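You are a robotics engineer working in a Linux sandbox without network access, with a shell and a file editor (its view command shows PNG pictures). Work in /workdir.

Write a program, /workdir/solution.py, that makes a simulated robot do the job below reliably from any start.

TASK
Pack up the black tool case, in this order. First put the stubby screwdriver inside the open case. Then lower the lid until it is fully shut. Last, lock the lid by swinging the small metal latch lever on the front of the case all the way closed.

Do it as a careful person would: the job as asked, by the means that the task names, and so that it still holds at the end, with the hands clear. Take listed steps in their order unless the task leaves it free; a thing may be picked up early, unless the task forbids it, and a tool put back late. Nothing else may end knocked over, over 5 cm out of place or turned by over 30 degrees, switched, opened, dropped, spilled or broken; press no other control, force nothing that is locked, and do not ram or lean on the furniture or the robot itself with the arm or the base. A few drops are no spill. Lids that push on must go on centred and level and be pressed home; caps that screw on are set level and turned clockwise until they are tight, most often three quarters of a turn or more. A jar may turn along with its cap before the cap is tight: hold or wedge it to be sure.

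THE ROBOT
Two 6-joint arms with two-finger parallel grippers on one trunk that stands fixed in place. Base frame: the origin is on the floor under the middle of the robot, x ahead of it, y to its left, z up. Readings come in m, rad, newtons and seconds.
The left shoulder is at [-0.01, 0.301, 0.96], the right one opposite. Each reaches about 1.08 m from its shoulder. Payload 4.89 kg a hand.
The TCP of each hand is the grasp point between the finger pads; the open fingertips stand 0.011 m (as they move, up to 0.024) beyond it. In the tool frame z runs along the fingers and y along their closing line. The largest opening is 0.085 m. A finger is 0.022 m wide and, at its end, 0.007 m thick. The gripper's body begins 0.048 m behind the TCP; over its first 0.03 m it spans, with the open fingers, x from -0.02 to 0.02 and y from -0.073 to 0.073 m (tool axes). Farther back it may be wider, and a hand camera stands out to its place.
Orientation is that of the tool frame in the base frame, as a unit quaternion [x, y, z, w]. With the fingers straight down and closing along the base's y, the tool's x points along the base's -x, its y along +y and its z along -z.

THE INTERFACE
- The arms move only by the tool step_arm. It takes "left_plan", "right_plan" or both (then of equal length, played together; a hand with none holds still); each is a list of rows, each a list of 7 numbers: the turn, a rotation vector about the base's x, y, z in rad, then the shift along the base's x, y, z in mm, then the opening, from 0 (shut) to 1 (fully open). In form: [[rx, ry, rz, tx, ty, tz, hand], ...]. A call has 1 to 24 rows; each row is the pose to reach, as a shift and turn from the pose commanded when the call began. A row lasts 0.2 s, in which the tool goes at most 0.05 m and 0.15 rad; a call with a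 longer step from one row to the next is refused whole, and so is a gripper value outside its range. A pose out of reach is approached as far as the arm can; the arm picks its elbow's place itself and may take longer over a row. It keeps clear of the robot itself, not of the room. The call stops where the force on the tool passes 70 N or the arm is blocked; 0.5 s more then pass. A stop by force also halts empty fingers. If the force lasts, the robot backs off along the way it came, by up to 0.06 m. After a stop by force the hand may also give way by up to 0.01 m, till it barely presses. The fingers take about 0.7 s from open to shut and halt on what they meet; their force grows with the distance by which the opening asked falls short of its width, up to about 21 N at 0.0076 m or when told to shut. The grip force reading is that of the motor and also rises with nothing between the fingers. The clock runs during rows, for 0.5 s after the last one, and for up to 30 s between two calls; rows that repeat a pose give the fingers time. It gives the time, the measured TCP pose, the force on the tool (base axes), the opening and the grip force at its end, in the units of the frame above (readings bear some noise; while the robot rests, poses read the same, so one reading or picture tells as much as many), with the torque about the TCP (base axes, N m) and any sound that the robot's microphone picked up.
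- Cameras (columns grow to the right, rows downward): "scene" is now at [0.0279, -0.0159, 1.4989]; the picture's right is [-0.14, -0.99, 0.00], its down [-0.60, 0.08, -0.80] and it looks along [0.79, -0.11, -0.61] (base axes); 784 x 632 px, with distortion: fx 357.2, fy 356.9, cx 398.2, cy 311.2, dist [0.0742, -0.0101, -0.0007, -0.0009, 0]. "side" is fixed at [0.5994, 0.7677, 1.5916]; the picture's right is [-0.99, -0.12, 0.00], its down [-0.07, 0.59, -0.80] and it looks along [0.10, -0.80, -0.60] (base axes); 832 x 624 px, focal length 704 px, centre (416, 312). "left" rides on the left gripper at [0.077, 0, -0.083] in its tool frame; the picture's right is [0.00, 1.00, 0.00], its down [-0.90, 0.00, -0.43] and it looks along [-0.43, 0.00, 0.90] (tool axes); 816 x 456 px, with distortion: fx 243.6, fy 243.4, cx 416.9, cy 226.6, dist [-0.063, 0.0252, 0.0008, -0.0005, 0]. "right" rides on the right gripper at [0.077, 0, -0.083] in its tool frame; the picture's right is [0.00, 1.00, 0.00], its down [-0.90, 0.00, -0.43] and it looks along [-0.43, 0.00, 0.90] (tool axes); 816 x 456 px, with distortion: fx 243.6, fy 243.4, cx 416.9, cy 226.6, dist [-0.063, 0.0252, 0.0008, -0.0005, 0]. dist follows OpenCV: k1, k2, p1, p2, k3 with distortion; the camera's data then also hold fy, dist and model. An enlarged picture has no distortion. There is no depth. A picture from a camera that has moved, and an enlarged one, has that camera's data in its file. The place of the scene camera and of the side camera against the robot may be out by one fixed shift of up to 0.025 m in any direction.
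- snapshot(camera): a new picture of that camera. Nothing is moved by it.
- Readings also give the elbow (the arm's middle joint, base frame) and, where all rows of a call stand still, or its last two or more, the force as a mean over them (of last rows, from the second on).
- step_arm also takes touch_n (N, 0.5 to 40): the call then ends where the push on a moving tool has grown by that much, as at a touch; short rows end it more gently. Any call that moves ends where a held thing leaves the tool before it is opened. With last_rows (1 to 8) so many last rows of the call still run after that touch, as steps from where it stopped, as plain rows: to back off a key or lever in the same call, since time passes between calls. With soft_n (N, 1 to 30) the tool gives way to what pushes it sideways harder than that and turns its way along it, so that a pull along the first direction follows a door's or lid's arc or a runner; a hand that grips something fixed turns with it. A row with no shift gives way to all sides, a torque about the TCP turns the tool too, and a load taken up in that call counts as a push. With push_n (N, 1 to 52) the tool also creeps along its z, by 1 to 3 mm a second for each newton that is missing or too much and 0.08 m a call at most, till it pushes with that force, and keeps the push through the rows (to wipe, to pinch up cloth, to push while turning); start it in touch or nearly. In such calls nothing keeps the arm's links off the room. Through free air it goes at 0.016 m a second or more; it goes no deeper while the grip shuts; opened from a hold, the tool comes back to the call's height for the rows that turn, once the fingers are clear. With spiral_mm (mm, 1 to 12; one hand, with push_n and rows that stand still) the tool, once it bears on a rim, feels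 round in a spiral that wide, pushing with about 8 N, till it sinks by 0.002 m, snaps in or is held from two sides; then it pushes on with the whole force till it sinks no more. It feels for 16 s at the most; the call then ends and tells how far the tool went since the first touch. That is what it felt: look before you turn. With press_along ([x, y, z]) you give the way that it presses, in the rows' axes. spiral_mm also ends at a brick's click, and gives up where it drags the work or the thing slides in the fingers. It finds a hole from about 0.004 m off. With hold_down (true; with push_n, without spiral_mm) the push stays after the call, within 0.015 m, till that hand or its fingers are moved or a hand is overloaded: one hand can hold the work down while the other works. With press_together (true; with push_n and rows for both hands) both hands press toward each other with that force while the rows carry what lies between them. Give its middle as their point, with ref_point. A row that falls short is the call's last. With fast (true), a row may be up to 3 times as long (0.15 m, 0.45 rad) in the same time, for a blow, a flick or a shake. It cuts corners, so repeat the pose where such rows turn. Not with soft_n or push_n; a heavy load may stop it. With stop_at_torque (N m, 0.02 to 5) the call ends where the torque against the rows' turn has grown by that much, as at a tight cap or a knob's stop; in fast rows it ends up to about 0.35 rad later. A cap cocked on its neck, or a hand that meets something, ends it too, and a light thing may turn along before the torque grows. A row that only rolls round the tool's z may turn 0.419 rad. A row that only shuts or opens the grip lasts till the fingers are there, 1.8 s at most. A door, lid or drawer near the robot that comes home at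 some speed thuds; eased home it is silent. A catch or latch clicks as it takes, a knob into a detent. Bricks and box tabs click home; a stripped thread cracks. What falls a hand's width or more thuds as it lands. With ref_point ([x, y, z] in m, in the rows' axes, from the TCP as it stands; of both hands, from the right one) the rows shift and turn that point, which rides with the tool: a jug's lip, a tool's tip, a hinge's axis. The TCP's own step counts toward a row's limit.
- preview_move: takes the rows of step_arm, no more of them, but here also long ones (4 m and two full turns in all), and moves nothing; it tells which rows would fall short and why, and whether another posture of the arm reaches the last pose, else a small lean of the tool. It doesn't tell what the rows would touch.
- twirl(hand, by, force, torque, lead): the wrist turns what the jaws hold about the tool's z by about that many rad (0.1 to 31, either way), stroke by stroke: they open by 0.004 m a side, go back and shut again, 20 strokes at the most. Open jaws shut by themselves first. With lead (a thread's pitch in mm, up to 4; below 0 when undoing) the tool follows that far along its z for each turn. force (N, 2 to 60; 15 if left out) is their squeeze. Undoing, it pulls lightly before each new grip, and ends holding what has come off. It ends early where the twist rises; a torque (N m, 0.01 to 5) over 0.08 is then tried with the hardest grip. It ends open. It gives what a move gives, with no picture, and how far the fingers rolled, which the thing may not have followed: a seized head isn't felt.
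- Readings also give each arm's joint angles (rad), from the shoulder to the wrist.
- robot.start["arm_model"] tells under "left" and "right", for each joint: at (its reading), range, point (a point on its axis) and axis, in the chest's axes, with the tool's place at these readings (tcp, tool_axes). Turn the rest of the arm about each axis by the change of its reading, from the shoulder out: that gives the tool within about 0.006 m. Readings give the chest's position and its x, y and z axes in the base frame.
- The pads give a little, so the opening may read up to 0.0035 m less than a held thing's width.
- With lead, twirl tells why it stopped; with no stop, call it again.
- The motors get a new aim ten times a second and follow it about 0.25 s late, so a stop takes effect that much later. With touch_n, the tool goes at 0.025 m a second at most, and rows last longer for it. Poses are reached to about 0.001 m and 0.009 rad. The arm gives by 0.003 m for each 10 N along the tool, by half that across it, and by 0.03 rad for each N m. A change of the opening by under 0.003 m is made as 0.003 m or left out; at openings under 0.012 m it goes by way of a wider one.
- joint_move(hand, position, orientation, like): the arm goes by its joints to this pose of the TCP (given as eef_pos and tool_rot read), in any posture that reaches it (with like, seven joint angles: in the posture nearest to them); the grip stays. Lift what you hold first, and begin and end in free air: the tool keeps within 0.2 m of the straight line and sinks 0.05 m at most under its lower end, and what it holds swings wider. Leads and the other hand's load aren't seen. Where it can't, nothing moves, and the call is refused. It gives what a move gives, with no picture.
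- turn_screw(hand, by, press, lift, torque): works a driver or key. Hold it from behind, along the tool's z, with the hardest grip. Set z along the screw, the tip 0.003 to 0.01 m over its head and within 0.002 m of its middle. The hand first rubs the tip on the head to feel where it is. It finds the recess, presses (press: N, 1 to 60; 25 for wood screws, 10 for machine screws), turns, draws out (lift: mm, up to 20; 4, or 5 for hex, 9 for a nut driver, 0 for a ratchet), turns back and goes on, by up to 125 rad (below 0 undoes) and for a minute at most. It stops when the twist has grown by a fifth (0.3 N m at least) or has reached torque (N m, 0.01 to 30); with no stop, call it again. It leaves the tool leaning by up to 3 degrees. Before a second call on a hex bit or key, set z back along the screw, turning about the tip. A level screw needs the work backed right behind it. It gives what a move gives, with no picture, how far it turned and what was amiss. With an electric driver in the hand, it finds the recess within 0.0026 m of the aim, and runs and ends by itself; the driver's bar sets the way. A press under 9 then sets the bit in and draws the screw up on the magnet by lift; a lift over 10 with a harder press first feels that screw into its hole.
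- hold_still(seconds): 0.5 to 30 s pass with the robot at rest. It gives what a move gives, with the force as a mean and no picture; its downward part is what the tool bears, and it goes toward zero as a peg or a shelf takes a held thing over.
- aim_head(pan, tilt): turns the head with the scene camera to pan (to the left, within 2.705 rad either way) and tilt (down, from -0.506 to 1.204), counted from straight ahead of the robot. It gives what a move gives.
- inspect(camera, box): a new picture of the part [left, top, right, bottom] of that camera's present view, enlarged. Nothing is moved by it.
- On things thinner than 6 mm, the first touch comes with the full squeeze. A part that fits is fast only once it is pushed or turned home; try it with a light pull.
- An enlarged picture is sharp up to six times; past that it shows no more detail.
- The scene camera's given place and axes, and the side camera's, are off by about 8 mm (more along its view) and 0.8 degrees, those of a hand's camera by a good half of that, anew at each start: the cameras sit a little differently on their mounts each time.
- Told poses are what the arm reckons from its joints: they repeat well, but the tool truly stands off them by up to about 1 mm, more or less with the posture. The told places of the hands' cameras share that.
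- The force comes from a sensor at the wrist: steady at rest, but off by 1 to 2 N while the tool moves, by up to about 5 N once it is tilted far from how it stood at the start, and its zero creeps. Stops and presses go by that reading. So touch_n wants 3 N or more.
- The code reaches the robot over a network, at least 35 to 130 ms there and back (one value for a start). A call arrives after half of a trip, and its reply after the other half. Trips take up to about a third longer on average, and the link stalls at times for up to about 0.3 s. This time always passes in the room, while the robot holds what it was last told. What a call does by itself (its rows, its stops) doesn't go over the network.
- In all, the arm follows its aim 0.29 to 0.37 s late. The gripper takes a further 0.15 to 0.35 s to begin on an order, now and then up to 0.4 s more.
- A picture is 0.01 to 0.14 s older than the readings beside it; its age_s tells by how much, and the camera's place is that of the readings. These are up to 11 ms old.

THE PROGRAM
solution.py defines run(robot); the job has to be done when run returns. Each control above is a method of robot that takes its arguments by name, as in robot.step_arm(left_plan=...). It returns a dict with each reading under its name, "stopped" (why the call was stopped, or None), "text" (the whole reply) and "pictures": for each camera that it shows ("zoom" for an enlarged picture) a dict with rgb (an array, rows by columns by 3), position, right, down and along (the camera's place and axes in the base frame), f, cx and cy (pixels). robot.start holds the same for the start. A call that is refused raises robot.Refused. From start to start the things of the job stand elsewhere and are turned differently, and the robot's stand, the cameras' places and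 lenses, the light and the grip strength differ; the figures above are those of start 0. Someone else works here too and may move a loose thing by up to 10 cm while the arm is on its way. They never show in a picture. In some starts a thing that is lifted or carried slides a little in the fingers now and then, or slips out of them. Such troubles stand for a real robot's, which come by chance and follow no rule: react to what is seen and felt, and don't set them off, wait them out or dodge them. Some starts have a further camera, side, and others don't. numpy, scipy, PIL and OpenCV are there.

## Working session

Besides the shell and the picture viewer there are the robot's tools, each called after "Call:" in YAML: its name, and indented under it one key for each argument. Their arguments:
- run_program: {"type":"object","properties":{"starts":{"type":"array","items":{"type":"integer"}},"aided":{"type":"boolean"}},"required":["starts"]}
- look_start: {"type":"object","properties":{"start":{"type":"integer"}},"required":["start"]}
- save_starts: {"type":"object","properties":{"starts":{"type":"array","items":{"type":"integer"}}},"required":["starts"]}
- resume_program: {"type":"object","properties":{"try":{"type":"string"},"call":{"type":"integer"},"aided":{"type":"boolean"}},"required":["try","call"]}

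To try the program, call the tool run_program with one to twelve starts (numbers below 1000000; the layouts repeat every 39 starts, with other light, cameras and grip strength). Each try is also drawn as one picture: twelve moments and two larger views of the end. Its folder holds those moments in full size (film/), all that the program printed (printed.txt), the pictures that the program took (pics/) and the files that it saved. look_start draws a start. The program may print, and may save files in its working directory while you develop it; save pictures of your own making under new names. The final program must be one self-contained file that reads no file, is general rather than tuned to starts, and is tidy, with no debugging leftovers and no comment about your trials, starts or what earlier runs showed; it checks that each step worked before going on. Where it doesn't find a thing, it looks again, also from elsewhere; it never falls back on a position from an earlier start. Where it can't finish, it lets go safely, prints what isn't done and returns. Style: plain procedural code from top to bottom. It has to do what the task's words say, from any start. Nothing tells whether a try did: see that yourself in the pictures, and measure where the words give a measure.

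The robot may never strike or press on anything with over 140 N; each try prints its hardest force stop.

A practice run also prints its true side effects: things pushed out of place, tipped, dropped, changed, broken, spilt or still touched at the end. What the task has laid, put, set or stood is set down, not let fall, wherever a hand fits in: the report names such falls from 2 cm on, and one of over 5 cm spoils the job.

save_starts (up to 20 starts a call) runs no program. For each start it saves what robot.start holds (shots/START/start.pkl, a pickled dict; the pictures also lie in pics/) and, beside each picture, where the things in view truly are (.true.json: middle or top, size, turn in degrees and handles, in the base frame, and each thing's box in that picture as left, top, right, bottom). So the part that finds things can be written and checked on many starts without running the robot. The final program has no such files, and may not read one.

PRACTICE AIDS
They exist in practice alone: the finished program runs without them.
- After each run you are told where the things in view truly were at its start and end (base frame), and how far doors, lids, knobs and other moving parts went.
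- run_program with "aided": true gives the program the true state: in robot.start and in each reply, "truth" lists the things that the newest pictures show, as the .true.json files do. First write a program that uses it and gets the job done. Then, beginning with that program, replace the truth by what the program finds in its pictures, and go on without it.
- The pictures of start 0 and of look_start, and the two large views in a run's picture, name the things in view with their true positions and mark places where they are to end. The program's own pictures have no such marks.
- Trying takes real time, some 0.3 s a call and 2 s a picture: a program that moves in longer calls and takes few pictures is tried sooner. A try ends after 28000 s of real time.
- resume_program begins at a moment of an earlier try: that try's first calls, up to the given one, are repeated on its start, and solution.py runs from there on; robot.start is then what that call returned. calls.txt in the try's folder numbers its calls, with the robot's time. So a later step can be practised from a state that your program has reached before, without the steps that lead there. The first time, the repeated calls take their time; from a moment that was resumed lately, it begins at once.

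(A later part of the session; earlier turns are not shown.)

```bash
cd /workdir; mkdir -p v; cat > mont.py <<'E'
import cv2,numpy as np,sys
def mont(ims,cols,w,h,labels=None):
    rows=(len(ims)+cols-1)//cols
    M=np.zeros((rows*h,cols*w,3),np.uint8)
    for i,im in enumerate(ims):
        if im is None: continue
        s=min(w/im.shape[1],h/im.shape[0])
        r=cv2.resize(im,None,fx=s,fy=s,interpolation=cv2.INTER_AREA if s<1 else cv2.INTER_CUBIC)[:h,:w]
        if r.ndim==2: r=cv2.cvtColor(r,cv2.COLOR_GRAY2BGR)
        r=r.copy()
        if labels is not None: cv2.putText(r,str(labels[i]),(3,16),0,0.55,(0,0,0),3);cv2.putText(r,str(labels[i]),(3,16),0,0.55,(0,255,255),1)
        y,x=(i//cols)*h,(i%cols)*w
        M[y:y+r.shape[0],x:x+r.shape[1]]=r
    return M
if __name__=='__main__':
    out,cols,w,h=sys.argv[1],int(sys.argv[2]),int(sys.argv[3]),int(sys.argv[4])
    fs=sys.argv[5:]
    cv2.imwrite(out,mont([cv2.imread(f) for f in fs],cols,w,h,[f.replace('runs/','').replace('pics/','').replace('shots/','').replace('.png','') for f in fs]))
E
python3 mont.py v/a.png 4 480 380 $(for i in $(seq 0 11); do echo shots/$i/pics/000_scene.png; done)
python3 mont.py v/b.png 4 480 380 $(for i in $(seq 0 11); do echo shots/$i/pics/000_side.png; done)
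```

```text
(no output)
```

View /workdir/v/a.png

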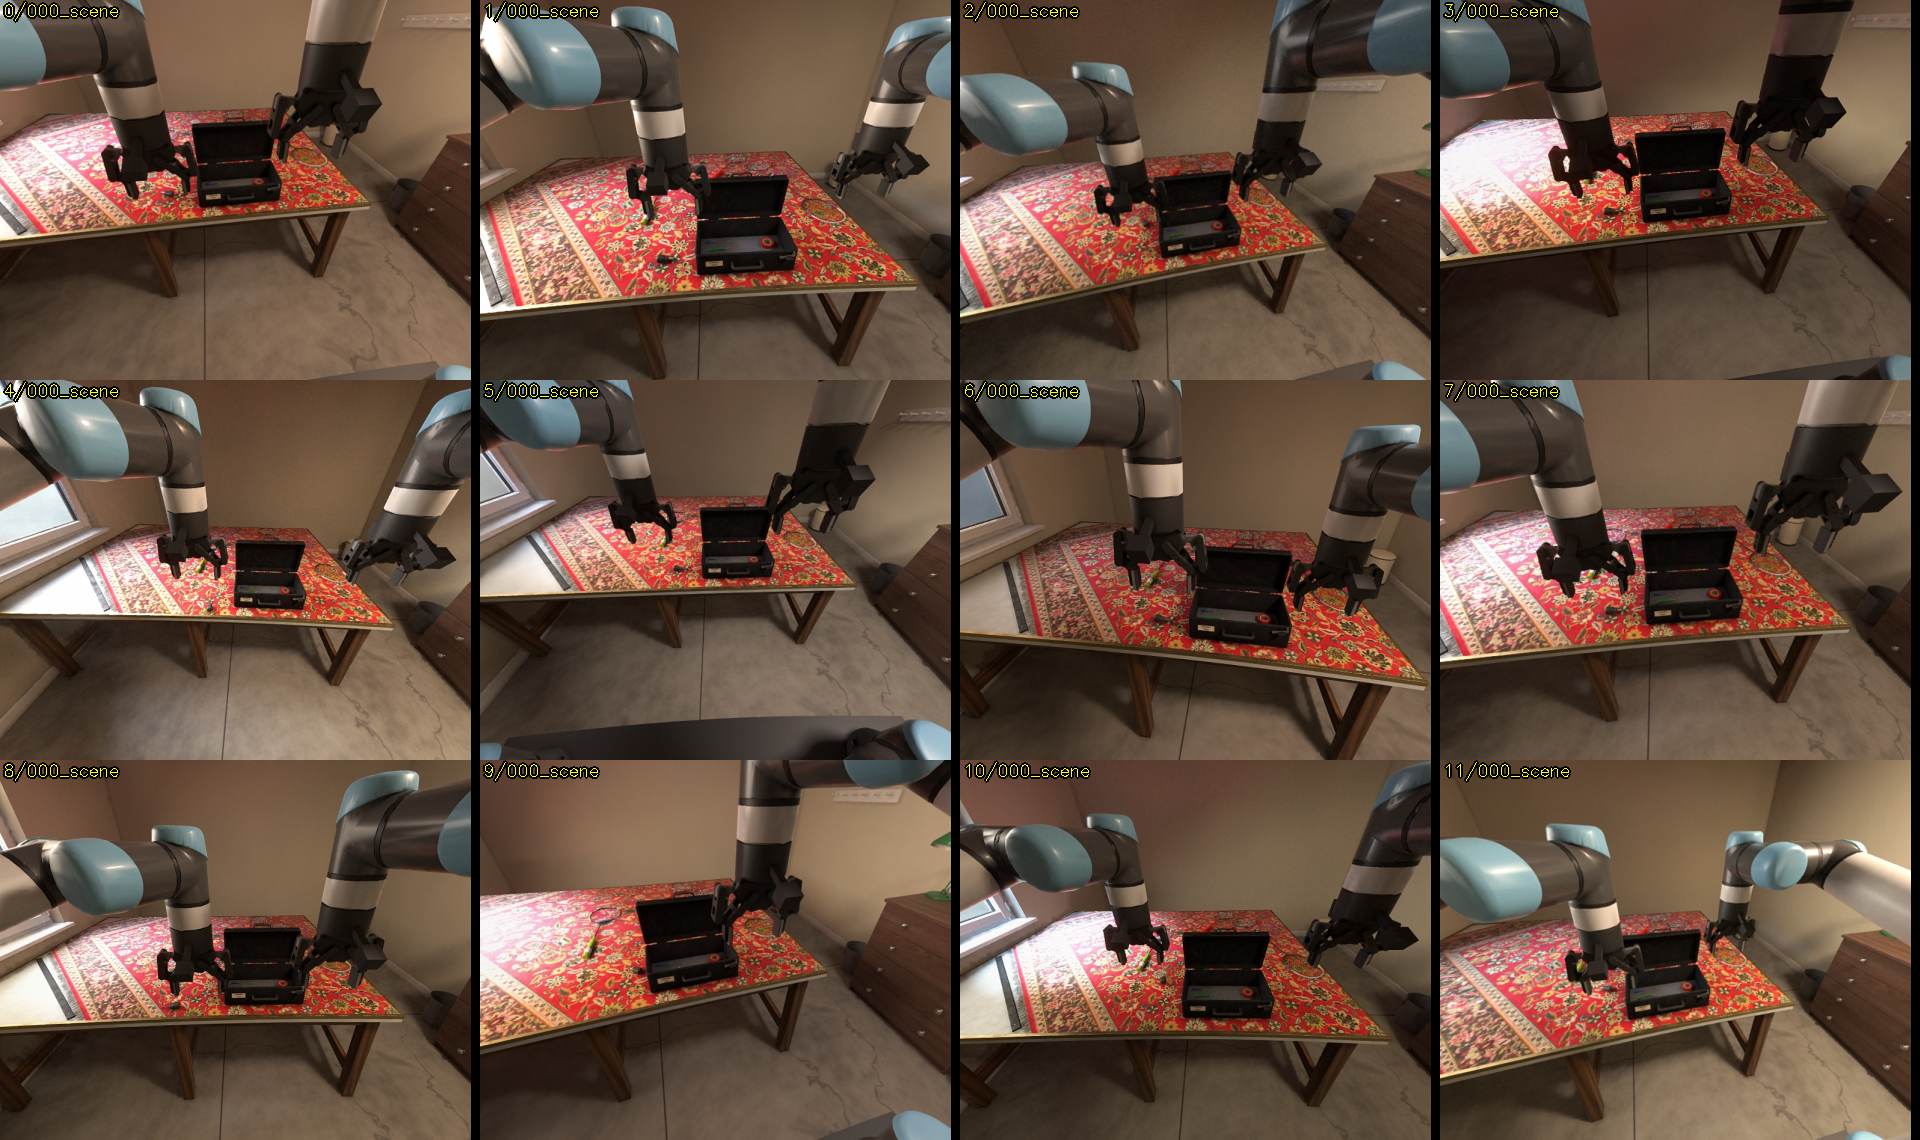

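View /workdir/v/b.png

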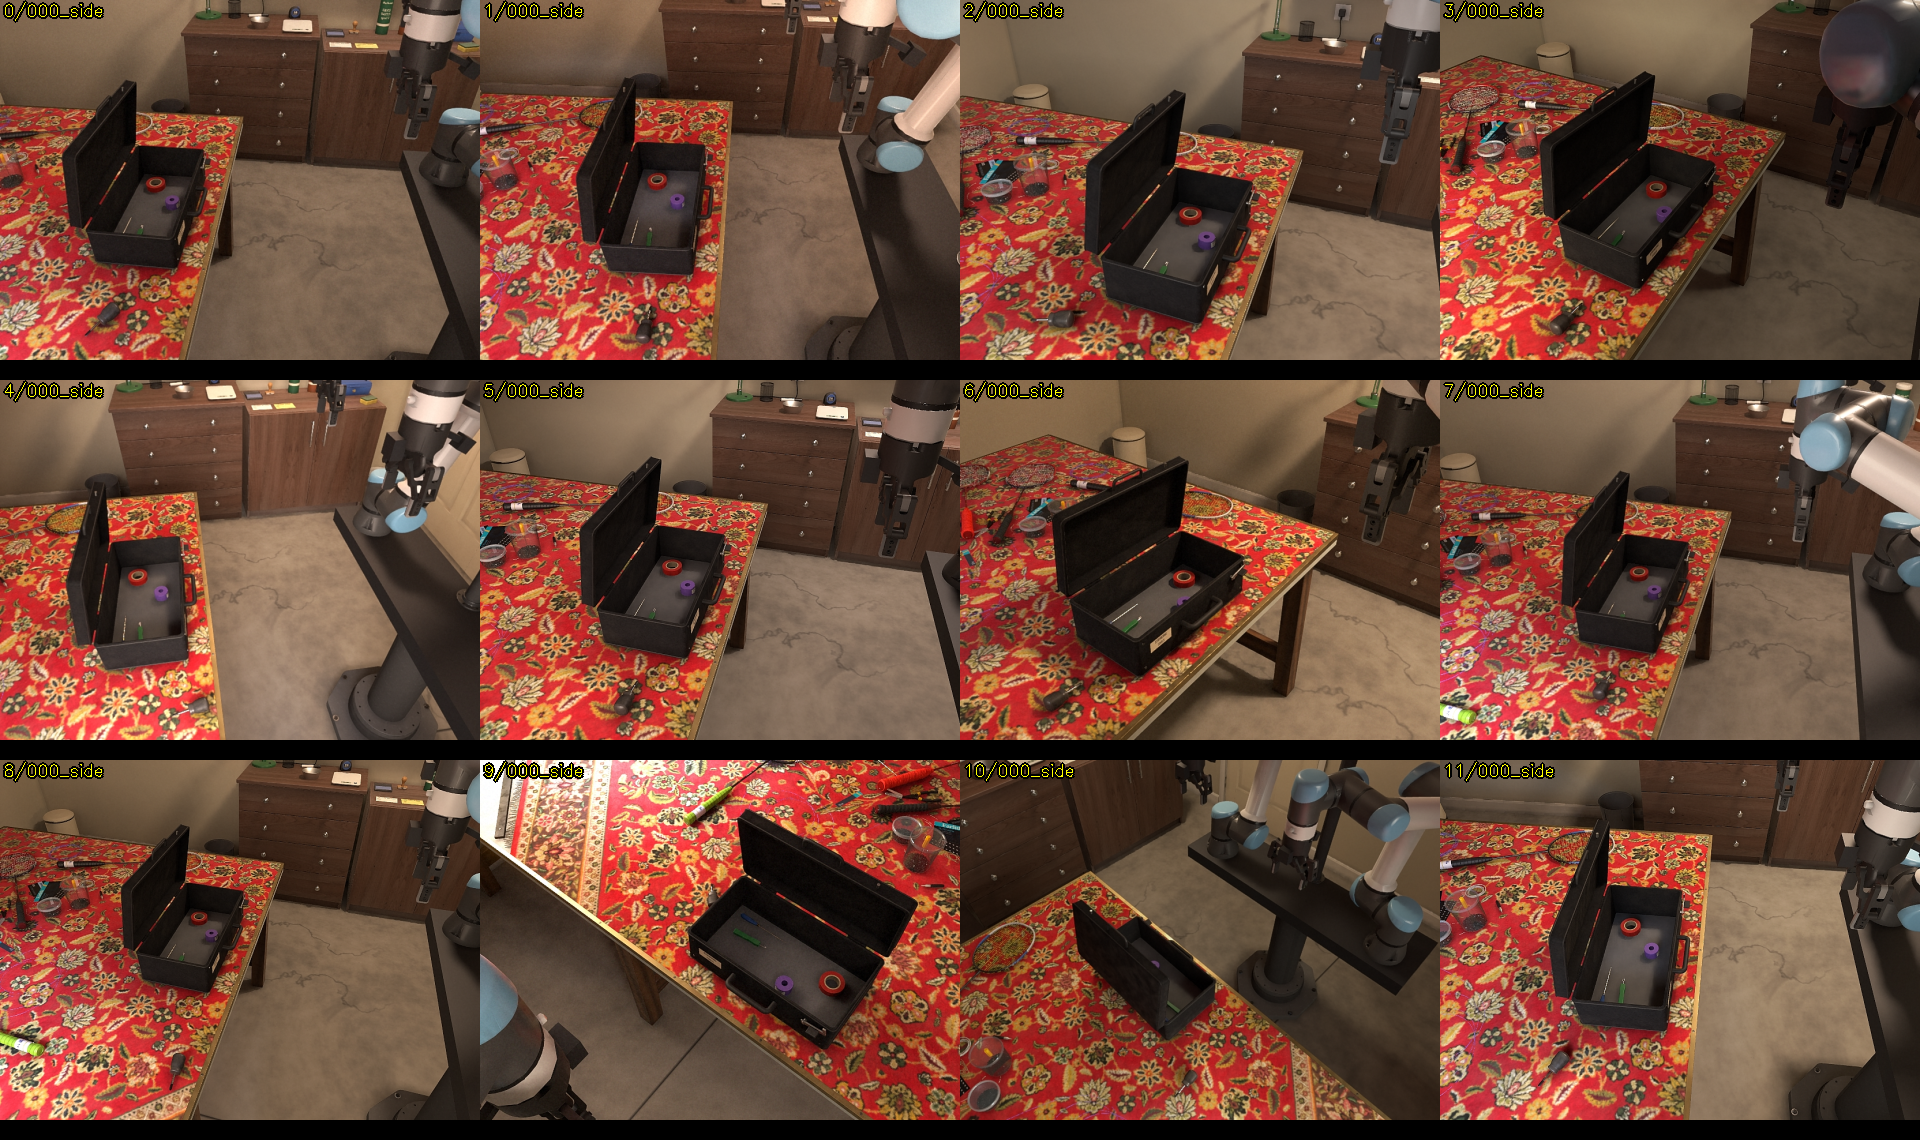

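```bash
cd /workdir; cat > lib0.py <<'E'
import numpy as np, cv2, pickle
from scipy.spatial.transform import Rotation as Rot
S={}
def note(r):
    S['r']=r
    if r.get('stopped'): print('STOP',r['stopped'])
    return r
def pose(h):
    r=S['r']; return np.array(r[h+'_eef_pos']),Rot.from_quat(r[h+'_tool_rot']).as_matrix()
def unit(v):
    v=np.array(v,float); return v/np.linalg.norm(v)
def frame(z,x):
    z=unit(z); x=np.array(x,float); x=unit(x-z*(x@z)); return np.column_stack([x,np.cross(z,x),z])
def move(robot,h,p,R=None,g=1.0,step=0.04,**kw):
    p0,R0=pose(h)
    if R is None: R=R0
    rv=Rot.from_matrix(R@R0.T).as_rotvec(); d=np.array(p)-p0
    n=max(1,int(np.ceil(max(np.linalg.norm(d)/step,np.linalg.norm(rv)/0.13))))
    done=0
    while done<n:
        k=min(24,n-done)
        rows=[[*(rv*i/n),*(d*1000*i/n),g] for i in range(1,k+1)]
        r=note(robot.step_arm(**{h+'_plan':[[float(a) for a in w] for w in rows]},**kw))
        done+=k
        if r['stopped']: break
    p1,R1=pose(h)
    print('move',h,np.round(p,3),'err',np.round((p1-p)*1000,1),round(np.degrees(Rot.from_matrix(R@R1.T).magnitude()),1),'F',r[h+'_contact_force'],'w',r[h+'_gripper_width'],r[h+'_joint angles'],list(r['pictures']))
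    return r
def truth(r):
    t=r['truth']
    if isinstance(t,dict) and 'things' in t: t=t['things']
    return {a['name']:a for a in t}
def proj(pic,P):
    d=np.atleast_2d(P)-pic['position']
    x,y,z=d@pic['right'],d@pic['down'],d@pic['along']
    x,y=x/z,y/z
    k1,k2,p1,p2,_=pic.get('dist',[0]*5)
    r2=x*x+y*y; s=1+k1*r2+k2*r2*r2
    return np.stack([pic['f']*(x*s+2*p1*x*y+p2*(r2+2*x*x))+pic['cx'],pic.get('fy',pic['f'])*(y*s+p1*(r2+2*y*y)+2*p2*x*y)+pic['cy']],-1)
def zoom(robot,cam,P,half):
    pic=robot.snapshot(camera=cam)['pictures'][cam]
    u,v=proj(pic,P)[0]
    return robot.inspect(camera=cam,box=[int(u-half),int(v-half*.75),int(u+half),int(v+half*.75)])
E
cat lib0.py - > solution.py <<'E'
def run(robot):
    note(robot.start)
    print(robot.start['truth'])
    print([a for a in dir(robot) if not a.startswith('_')])
    T=truth(robot.start)
    K=np.array(T['tool case latch']['pivot']); C=np.array(T['tool case']['top']); D=np.array(T['stubby screwdriver']['centre'])
    r=move(robot,'left',[0.45,0.55,1.25]); print(r['text']); print(r.keys())
    move(robot,'right',[0.45,-0.55,1.25])
    r=robot.snapshot(camera='scene'); print(r['text'],r.keys())
    r=zoom(robot,'scene',C+[0,0,.1],130); print(r['text'],{a:(b if a!='rgb' else b.shape) for a,b in r['pictures']['zoom'].items()})
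    r=zoom(robot,'scene',K,40); print(r['text'],{a:(b if a!='rgb' else b.shape) for a,b in r['pictures']['zoom'].items()})
    zoom(robot,'scene',D,60)
    zoom(robot,'side',K,60)
    move(robot,'right',K+[-0.12,-0.01,0.1],frame([1,0,-1],[-1,0,0]))
    r=zoom(robot,'right',K,80); print(r['text'],{a:(b if a!='rgb' else b.shape) for a,b in r['pictures']['zoom'].items()})
    move(robot,'right',K+[-0.06,-0.02,0.02],frame([1,0,-1],[-1,0,0]))
    zoom(robot,'right',K,120)
    move(robot,'right',K+[-0.07,-0.07,0.02],frame([1,1,-1],[-1,-1,0]))
    zoom(robot,'right',K,120)
    move(robot,'right',K+[-0.07,-0.02,0.09],frame([0,0,-1],[-1,0,0]))
    move(robot,'right',K+[0.05,-0.02,0.09],frame([0,0,-1],[-1,0,0]))
    zoom(robot,'right',K,120)
    move(robot,'right',C+[-0.02,0,0.25],frame([0,0,-1],[-1,0,0]))
    robot.snapshot(camera='right')
    move(robot,'right',K+[0.1,0,0.28],frame([1,0,-1],[-1,0,0]))
    zoom(robot,'right',K+[0.21,0,0.26],120)
    move(robot,'left',D+[0.03,0.03,0.25])
    zoom(robot,'left',D,80)
    move(robot,'left',D+[0.03,0.03,0.1])
    zoom(robot,'left',D,120)
E
```

```text
(no output)
```

Call:
run_program:
  starts: [1]
  aided: true

```text
start 1: the program ran to its end; ended at 29 s after 35 calls; force stops 0; side effects: none; picture: runs/004_start1/film.png
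truly, at the start (base frame, m): stubby screwdriver middle [0.75, 0.2, 0.776], turned -90.0 degrees; tool case top [0.77, -0.15, 0.768], turned -90.0 degrees; tool case lid middle [0.893, -0.15, 1.001], turned to 80.0 degrees (shut 0.0, open 105.0); tool case latch middle [0.643, -0.319, 0.858], turned to 80.0 degrees (shut 0.0, open 80.0)
truly, at the end (base frame, m): stubby screwdriver middle [0.75, 0.2, 0.776], turned -90.0 degrees; tool case top [0.77, -0.15, 0.768], turned -90.0 degrees; tool case lid middle [0.893, -0.15, 1.001], turned to 80.0 degrees (shut 0.0, open 105.0); tool case latch middle [0.643, -0.319, 0.858], turned to 80.0 degrees (shut 0.0, open 80.0); spare awl middle [0.84, -0.049, 0.774], turned -90.0 degrees; spare string hook middle [0.791, -0.039, 0.773], turned -85.0 degrees; insulating tape middle [0.81, -0.28, 0.777], turned -129.0 degrees; black tool case middle [0.748, -0.15, 0.82], turned -90.0 degrees; purple overgrip roll middle [0.73, -0.19, 0.781], turned -90.0 degrees
truly, parts that move: tool case lid turns from 0 (shut) to 105 (open) degrees: 80 at the start, 80 to 80 on the way, 80 at the end; tool case latch turns from 0 (shut) to 80 (open) degrees: 80 at the start, 80 to 80 on the way, 80 at the end
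_elbow', "left joints allow a turn about the tool's z of", 'chest position', 'chest axes', 'head pan, tilt', 'truth', 'pictures'])
move right [ 0.45 -0.55  1.25] err [-0.2 -0.1  0.8] 0.3 F [0.2, 0.4, 0.5] w 0.0852 [-0.658, -0.202, 0.0, 1.471, 1.267, 1.566, -0.658] []
taken dict_keys(['stopped', 'text', 'taken', 'truth', 'pictures'])
3.05 times; it has an f, cx and cy of its own {'position': array([ 0.0354, -0.009 ,  1.5155]), 'right': array([-7.380e-02, -9.973e-01,  1.000e-04]), 'down': array([-0.4873,  0.036 , -0.8725]), 'along': array([ 0.8701, -0.0644, -0.4886]), 'f': 1077.8, 'cx': 300.2, 'cy': 98.5, 'age_s': 0.032, 'rgb': (636, 784, 3)}
9.93 times; it has an f, cx and cy of its own {'position': array([ 0.0354, -0.0089,  1.5155]), 'right': array([-7.380e-02, -9.973e-01,  1.000e-04]), 'down': array([-0.4873,  0.036 , -0.8725]), 'along': array([ 0.8701, -0.0644, -0.4886]), 'f': 3511.9, 'cx': -548.3, 'cy': -760.3, 'age_s': 0.024, 'rgb': (636, 784, 3)}
move right [ 0.528 -0.301  0.952] err [-0.4  0.3 -0.6] 0.5 F [0.3, 0.0, 2.1] w 0.0852 [-0.042, 0.031, 0.0, 2.552, 3.367, 1.55, -0.031] []
3.72 times; it has an f, cx and cy of its own {'position': array([ 0.4146, -0.3008,  0.9554]), 'right': array([ 0.0047,  1.    , -0.0071]), 'down': array([0.335 , 0.0052, 0.9422]), 'along': array([ 0.9422, -0.0068, -0.3349]), 'f': 905.3, 'cx': 365.3, 'cy': 297.0, 'age_s': 0.027, 'rgb': (453, 816, 3)}
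move right [ 0.588 -0.311  0.872] err [ 1.2  0.3 -0.1] 0.3 F [0.1, 0.5, 2.2] w 0.0852 [-0.073, 0.415, 0.0, 2.45, 3.651, 1.515, -0.052] []
move right [ 0.578 -0.361  0.872] err [-0.5 -0.2  0.6] 0.5 F [-1.4, 1.3, 2.9] w 0.0852 [-0.565, 0.368, 0.0, 2.482, 3.161, 0.648, -1.189] []
move right [ 0.578 -0.311  0.942] err [-0.1 -0.1  0.3] 0.3 F [0.2, 0.1, 0.1] w 0.0852 [-0.049, 0.171, 0.0, 1.918, 2.087, 1.569, -0.052] []
move right [ 0.698 -0.311  0.942] err [-0.2  0.  -0.6] 0.4 F [0.1, 0.1, -0.1] w 0.0852 [-0.04, 0.431, 0.0, 1.566, 1.991, 1.571, -0.044] []
move right [ 0.75  -0.15   1.018] err [ 0.5  0.  -0.2] 0.6 F [0.2, -0.9, -0.9] w 0.0852 [0.192, 0.604, 0.0, 1.093, 1.693, 1.574, 0.199] []
move right [ 0.748 -0.291  1.132] err [ 0.   0.2 -0. ] 0.3 F [0.0, 0.7, 1.6] w 0.0852 [-0.01, 0.19, 0.0, 1.763, 2.742, 1.56, -0.01] []
move left [0.78  0.23  1.026] err [0.2 1.1 0.4] 0.0 F [0.2, -0.2, 0.0] w 0.0852 [0.075, 0.607, 0.0, 1.068, 1.674, 1.571, 0.075] []
move left [0.78  0.23  0.876] err [-0.8 -1.  -0.5] 0.0 F [0.1, 0.2, 0.0] w 0.0852 [0.079, 0.709, 0.0, 1.297, 2.005, 1.571, 0.079] []
```

```bash
cd /workdir; head -c 5000 runs/004_start1/printed.txt; cat runs/004_start1/calls.txt | cut -c1-200; ls runs/004_start1 runs/004_start1/pics | grep -v json
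```

```text
[{'name': 'stubby screwdriver', 'centre': [0.75, 0.2, 0.776], 'size': [0.095, 0.036, 0.033], 'yaw': -90.0, 'tilt': 0, 'foot_top_z': [0.76, 0.793], 'handles': [[0.75, 0.226, 0.776]]}, {'name': 'tool case', 'top': [0.77, -0.15, 0.768], 'size': [0.404, 0.214], 'yaw': -90.0}, {'name': 'tool case lid', 'centre': [0.893, -0.15, 1.001], 'handles': [[0.862, -0.15, 1.138]], 'moves': 'turns', 'axis': [0.0, 1.0, 0.0], 'pivot': [0.887, -0.15, 0.88], 'now': 80.0, 'shut_open': [0.0, 105.0]}, {'name': 'tool case latch', 'centre': [0.643, -0.319, 0.858], 'handles': [[0.636, -0.32, 0.857]], 'moves': 'turns', 'axis': [1.0, 0.0, 0.0], 'pivot': [0.648, -0.291, 0.852], 'now': 80.0, 'shut_open': [0.0, 80.0]}]
['Refused', 'start']
move left [0.45 0.55 1.25] err [-0.8  0.   0.3] 0.2 F [0.2, 0.0, 0.3] w 0.0852 [-0.658, -0.204, 0.0, 1.473, 1.267, 1.567, -0.658] []
time_s: 3.4
left_eef_pos: [0.4492, 0.55, 1.2503]
left_tool_rot: [0.0, 1.0, -0.002, 0.0]
left_contact_force: [0.2, 0.0, 0.3]
left_moment: [0.01, 0.02, -0.02]
left_gripper_width: 0.0852
left_finger_force: 0.0
left_joint angles: [-0.658, -0.204, 0.0, 1.473, 1.267, 1.567, -0.658]
left_elbow: [-0.004, 0.3618, 1.3759]
right_eef_pos: [0.435, -0.3534, 1.2802]
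right_tool_rot: [0.0, 1.0, 0.001, 0.0]
right_contact_force: [0.0, -0.1, -0.2]
right_moment: [0.01, -0.01, 0.01]
right_gripper_width: 0.0852
right_finger_force: 0.0
right_joint angles: [-0.183, -0.25, 0.0, 1.426, 1.176, 1.569, -0.183]
right_elbow: [-0.042, -0.394, 1.3719]
left joints allow a turn about the tool's z of: [2.269, -3.665]
chest position: [-0.0001, 0.0, 0.96]
chest axes: [[1.0, 0.0, 0.0001], [0.0, 1.0, 0.0002], [-0.0001, -0.0002, 1.0]]
head pan, tilt: [-0.073, 0.51]
dict_keys(['stopped', 'text', 'time_s', 'left_eef_pos', 'left_tool_rot', 'left_contact_force', 'left_moment', 'left_gripper_width', 'left_finger_force', 'left_joint angles', 'left_elbow', 'right_eef_pos', 'right_tool_rot', 'right_contact_force', 'right_moment', 'right_gripper_width', 'right_finger_force', 'right_joint angles', 'right_elbow', "left joints allow a turn about the tool's z of", 'chest position', 'chest axes', 'head pan, tilt', 'truth', 'pictures'])
move right [ 0.45 -0.55  1.25] err [-0.2 -0.1  0.8] 0.3 F [0.2, 0.4, 0.5] w 0.0852 [-0.658, -0.202, 0.0, 1.471, 1.267, 1.566, -0.658] []
taken dict_keys(['stopped', 'text', 'taken', 'truth', 'pictures'])
3.05 times; it has an f, cx and cy of its own {'position': array([ 0.0354, -0.009 ,  1.5155]), 'right': array([-7.380e-02, -9.973e-01,  1.000e-04]), 'down': array([-0.4873,  0.036 , -0.8725]), 'along': array([ 0.8701, -0.0644, -0.4886]), 'f': 1077.8, 'cx': 300.2, 'cy': 98.5, 'age_s': 0.032, 'rgb': (636, 784, 3)}
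9.93 times; it has an f, cx and cy of its own {'position': array([ 0.0354, -0.0089,  1.5155]), 'right': array([-7.380e-02, -9.973e-01,  1.000e-04]), 'down': array([-0.4873,  0.036 , -0.8725]), 'along': array([ 0.8701, -0.0644, -0.4886]), 'f': 3511.9, 'cx': -548.3, 'cy': -760.3, 'age_s': 0.024, 'rgb': (636, 784, 3)}
move right [ 0.528 -0.301  0.952] err [-0.4  0.3 -0.6] 0.5 F [0.3, 0.0, 2.1] w 0.0852 [-0.042, 0.031, 0.0, 2.552, 3.367, 1.55, -0.031] []
3.72 times; it has an f, cx and cy of its own {'position': array([ 0.4146, -0.3008,  0.9554]), 'right': array([ 0.0047,  1.    , -0.0071]), 'down': array([0.335 , 0.0052, 0.9422]), 'along': array([ 0.9422, -0.0068, -0.3349]), 'f': 905.3, 'cx': 365.3, 'cy': 297.0, 'age_s': 0.027, 'rgb': (453, 816, 3)}
move right [ 0.588 -0.311  0.872] err [ 1.2  0.3 -0.1] 0.3 F [0.1, 0.5, 2.2] w 0.0852 [-0.073, 0.415, 0.0, 2.45, 3.651, 1.515, -0.052] []
move right [ 0.578 -0.361  0.872] err [-0.5 -0.2  0.6] 0.5 F [-1.4, 1.3, 2.9] w 0.0852 [-0.565, 0.368, 0.0, 2.482, 3.161, 0.648, -1.189] []
move right [ 0.578 -0.311  0.942] err [-0.1 -0.1  0.3] 0.3 F [0.2, 0.1, 0.1] w 0.0852 [-0.049, 0.171, 0.0, 1.918, 2.087, 1.569, -0.052] []
move right [ 0.698 -0.311  0.942] err [-0.2  0.  -0.6] 0.4 F [0.1, 0.1, -0.1] w 0.0852 [-0.04, 0.431, 0.0, 1.566, 1.991, 1.571, -0.044] []
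move right [ 0.75  -0.15   1.018] err [ 0.5  0.  -0.2] 0.6 F [0.2, -0.9, -0.9] w 0.0852 [0.192, 0.604, 0.0, 1.093, 1.693, 1.574, 0.199] []
move right [ 0.748 -0.291  1.132] err [ 0.   0.2 -0. ] 0.3 F [0.0, 0.7, 1.6] w 0.0852 [-0.01, 0.19, 0.0, 1.763, 2.742, 1.56, -0.01] []
move left [0.78  0.23  1.026] err [0.2 1.1 0.4] 0.0 F [0.2, -0.2, 0.0] w 0.0852 [0.075, 0.607, 0.0, 1.068, 1.674, 1.571, 0.075] []
move left [0.78  0.23  0.876] err [-0.8 -1.  -0.5] 0.0 F [0.1, 0.2, 0.0] w 0.0852 [0.079, 0.709, 0.0, 1.297, 2.005, 1.571, 0.079] []
1 3.4 s step_arm
2 5.0 s step_arm
3 5.1 s snapshot
4 5.2 s snapshot
5 5.4 s inspect
6 5.5 s snapshot
7 5.7 s inspect
8 5.8 s snapshot
9 5.9 s inspect
10 6.0 s snapshot
11 6.2 s inspect
12 8.9 s step_arm
13 9.0 s snapshot
14 9.1 s inspect
15 10.4 s step_arm
16 10.5 s snapshot
17 10.6 s inspect
18 12.7 s step_arm
19 12.8 s snapshot
20 12.9 s inspect
21 15.6 s step_arm
22 17.1 s step_arm
23 17.2 s snapshot
24 17.4 s inspect
25 19.1 s step_arm
26 19.2 s snapshot
27 22.1 s step_arm
28 22.2 s snapshot
29 22.3 s inspect
30 26.5 s step_arm
31 26.6 s snapshot
32 26.7 s inspect
33 29.0 s step_arm
34 29.1 s snapshot
35 29.3 s inspect
runs/004_start1:
calls.txt
film
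film.png
pics
printed.txt
solution.py

runs/004_start1/pics:
000_left.png
000_right.png
000_scene.png
000_side.png
004_scene.png
005_scene.png
006_zoom.png
007_scene.png
008_zoom.png
009_scene.png
010_zoom.png
011_side.png
012_zoom.png
014_right.png
015_zoom.png
017_right.png
018_zoom.png
021_right.png
022_zoom.png
025_right.png
026_zoom.png
029_right.png
031_right.png
032_zoom.png
035_left.png
036_zoom.png
038_left.png
039_zoom.png
```

```bash
cd /workdir; python3 mont.py v/a.png 3 660 480 runs/004_start1/pics/*zoom*.png
```

```text
(no output)
```

View /workdir/v/a.png

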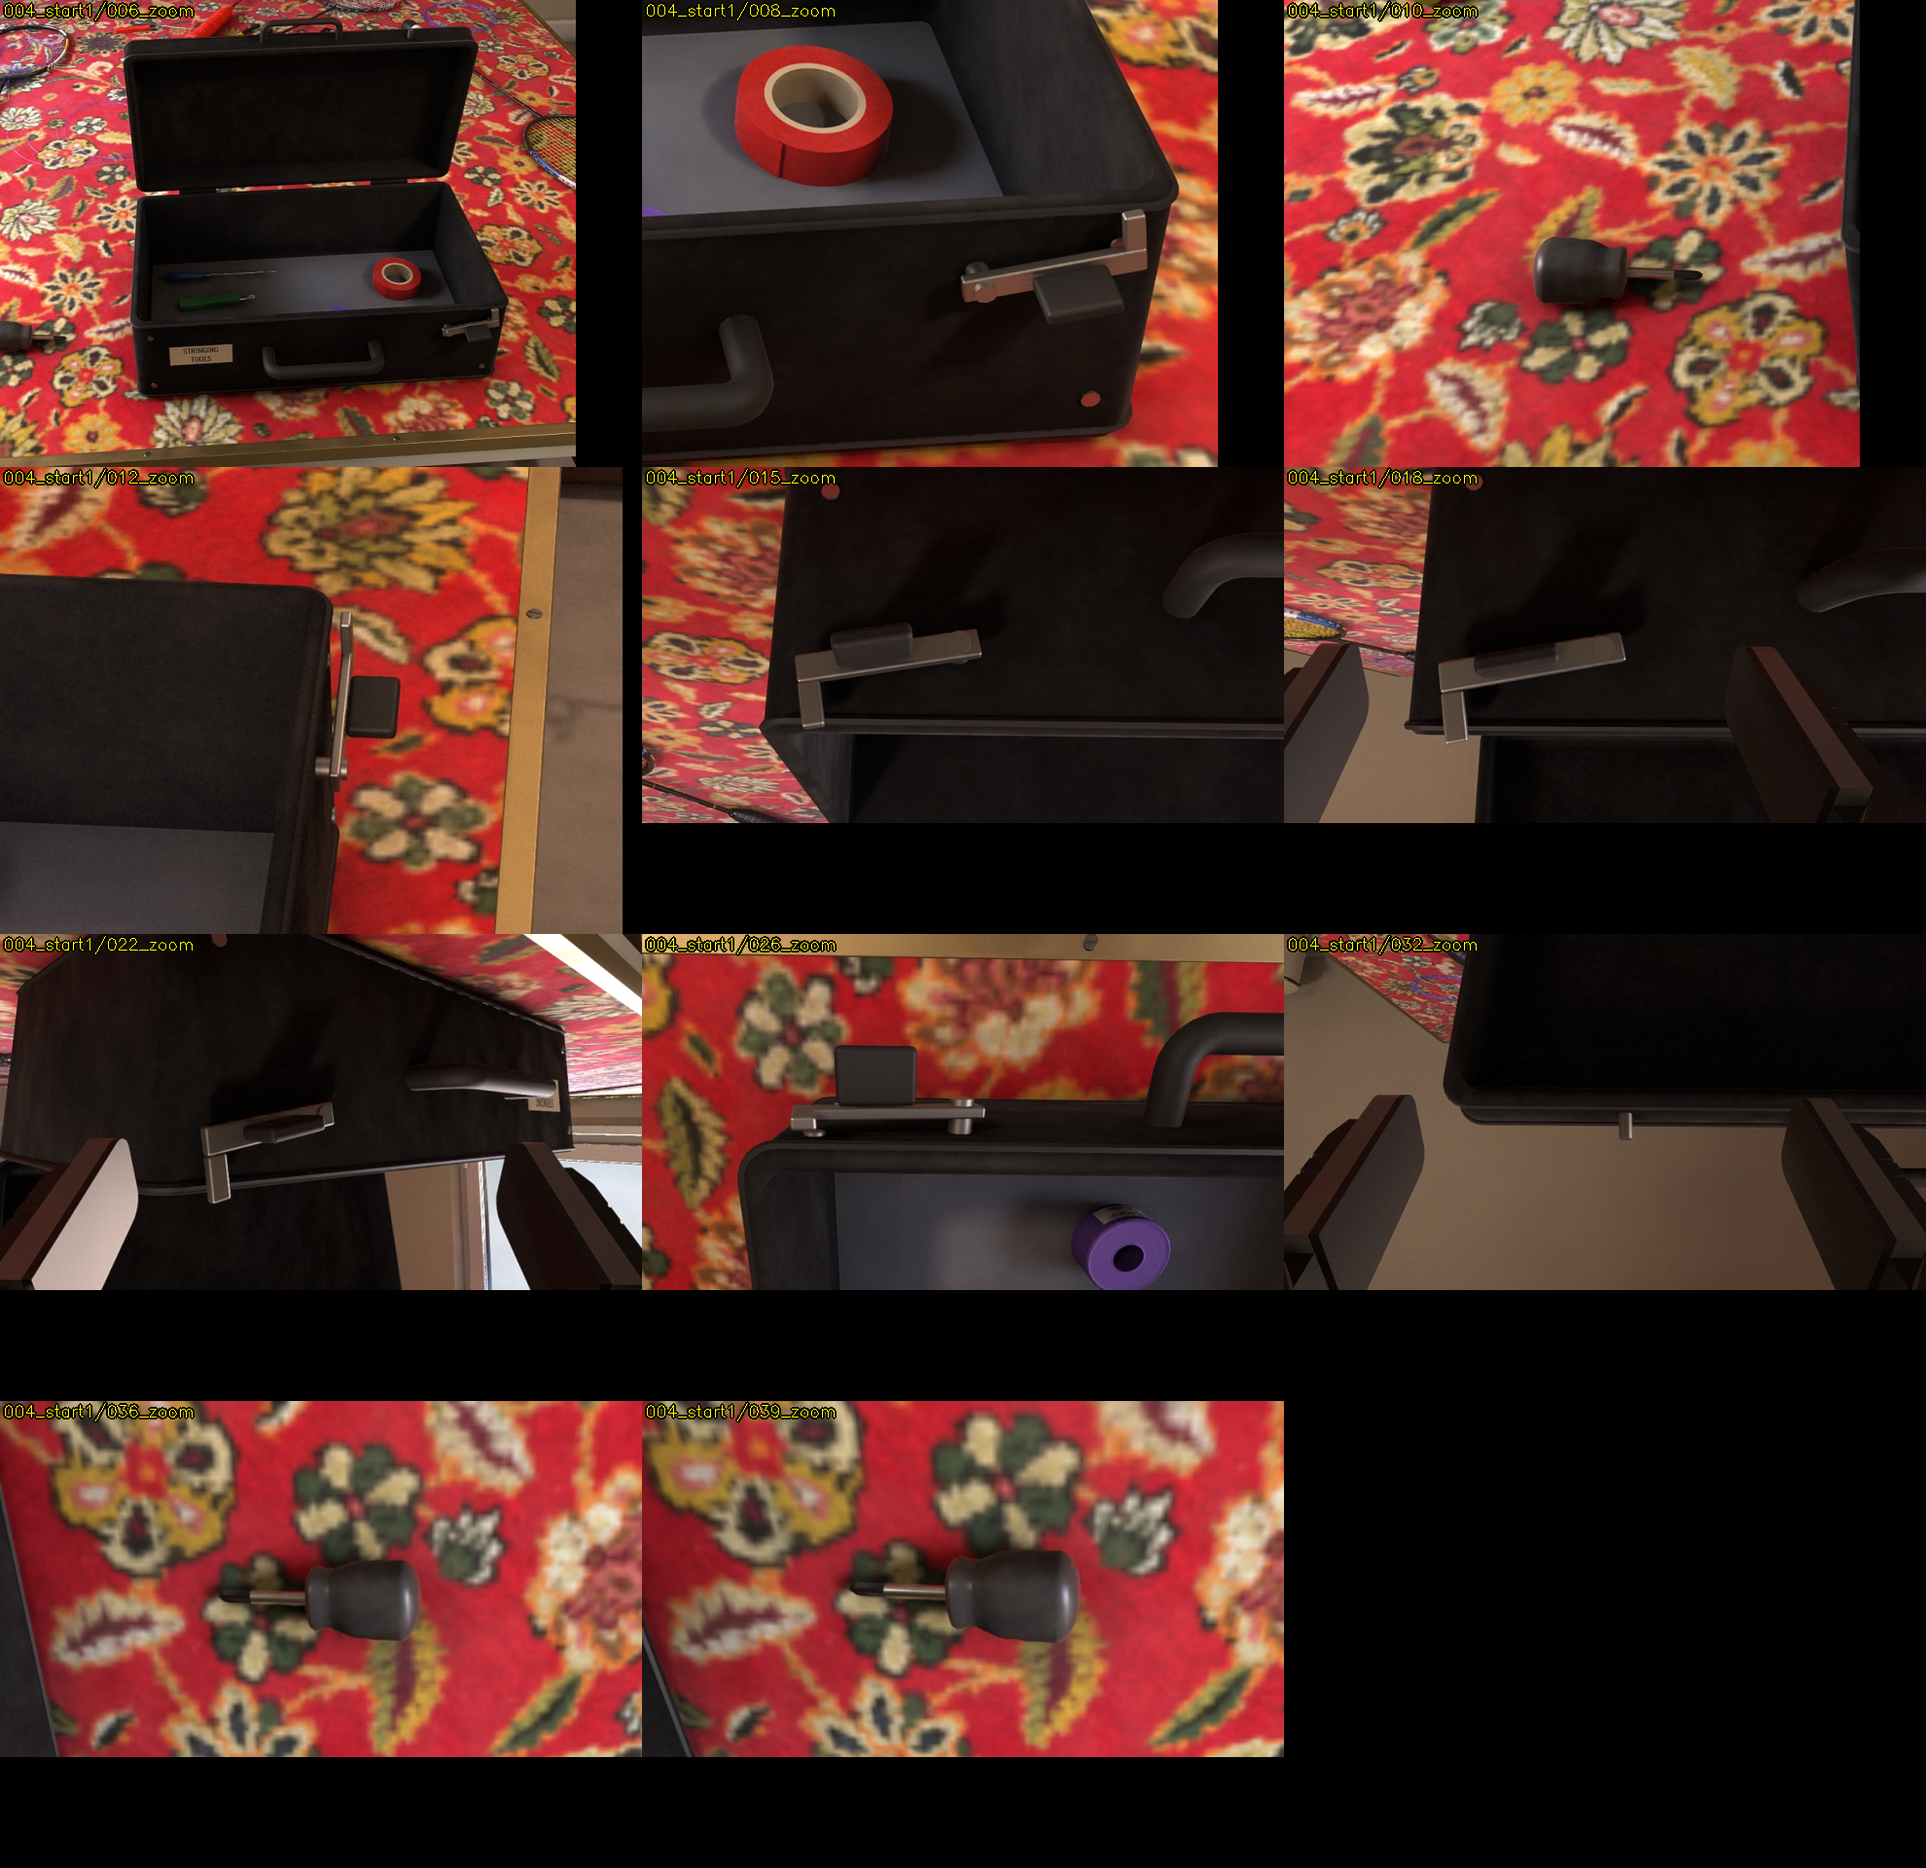

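```bash
cd /workdir; python3 - <<'E'
import cv2,numpy as np
from mont import mont
def g(f):
    im=cv2.imread('runs/004_start1/pics/'+f+'.png'); return (255*(im/255.)**0.55).astype(np.uint8)
cv2.imwrite('v/a.png',cv2.resize(g('006_zoom'),None,fx=2,fy=2,interpolation=cv2.INTER_CUBIC))
cv2.imwrite('v/b.png',mont([g(f) for f in ['014_right','017_right','025_right','029_right','031_right','038_left']],2,816,456))
E
cat runs/004_start1/pics/006_zoom.json; echo; cat runs/004_start1/pics/005_scene.json; ls runs/004_start1/pics | grep true | head -3; ls runs/004_start1/film
```

```text
{"position": [0.0354, -0.009, 1.5155], "right": [-0.0738, -0.9973, 0.0001], "down": [-0.4873, 0.036, -0.8725], "along": [0.8701, -0.0644, -0.4886], "f": 1077.8, "cx": 300.2, "cy": 98.5, "age_s": 0.032}
{"position": [0.0353, -0.009, 1.5155], "right": [-0.0739, -0.9973, 0.0], "down": [-0.4872, 0.0361, -0.8725], "along": [0.8701, -0.0645, -0.4886], "f": 353.6, "cx": 398.2, "cy": 311.2, "fy": 353.4, "dist": [0.0742, -0.0101, -0.0007, -0.0009, 0], "model": "radial", "age_s": 0.026}00_0s.png
01_5s.png
02_5s.png
03_5s.png
04_5s.png
05_6s.png
06_6s.png
07_13s.png
08_19s.png
09_19s.png
10_26s.png
11_29s.png
```

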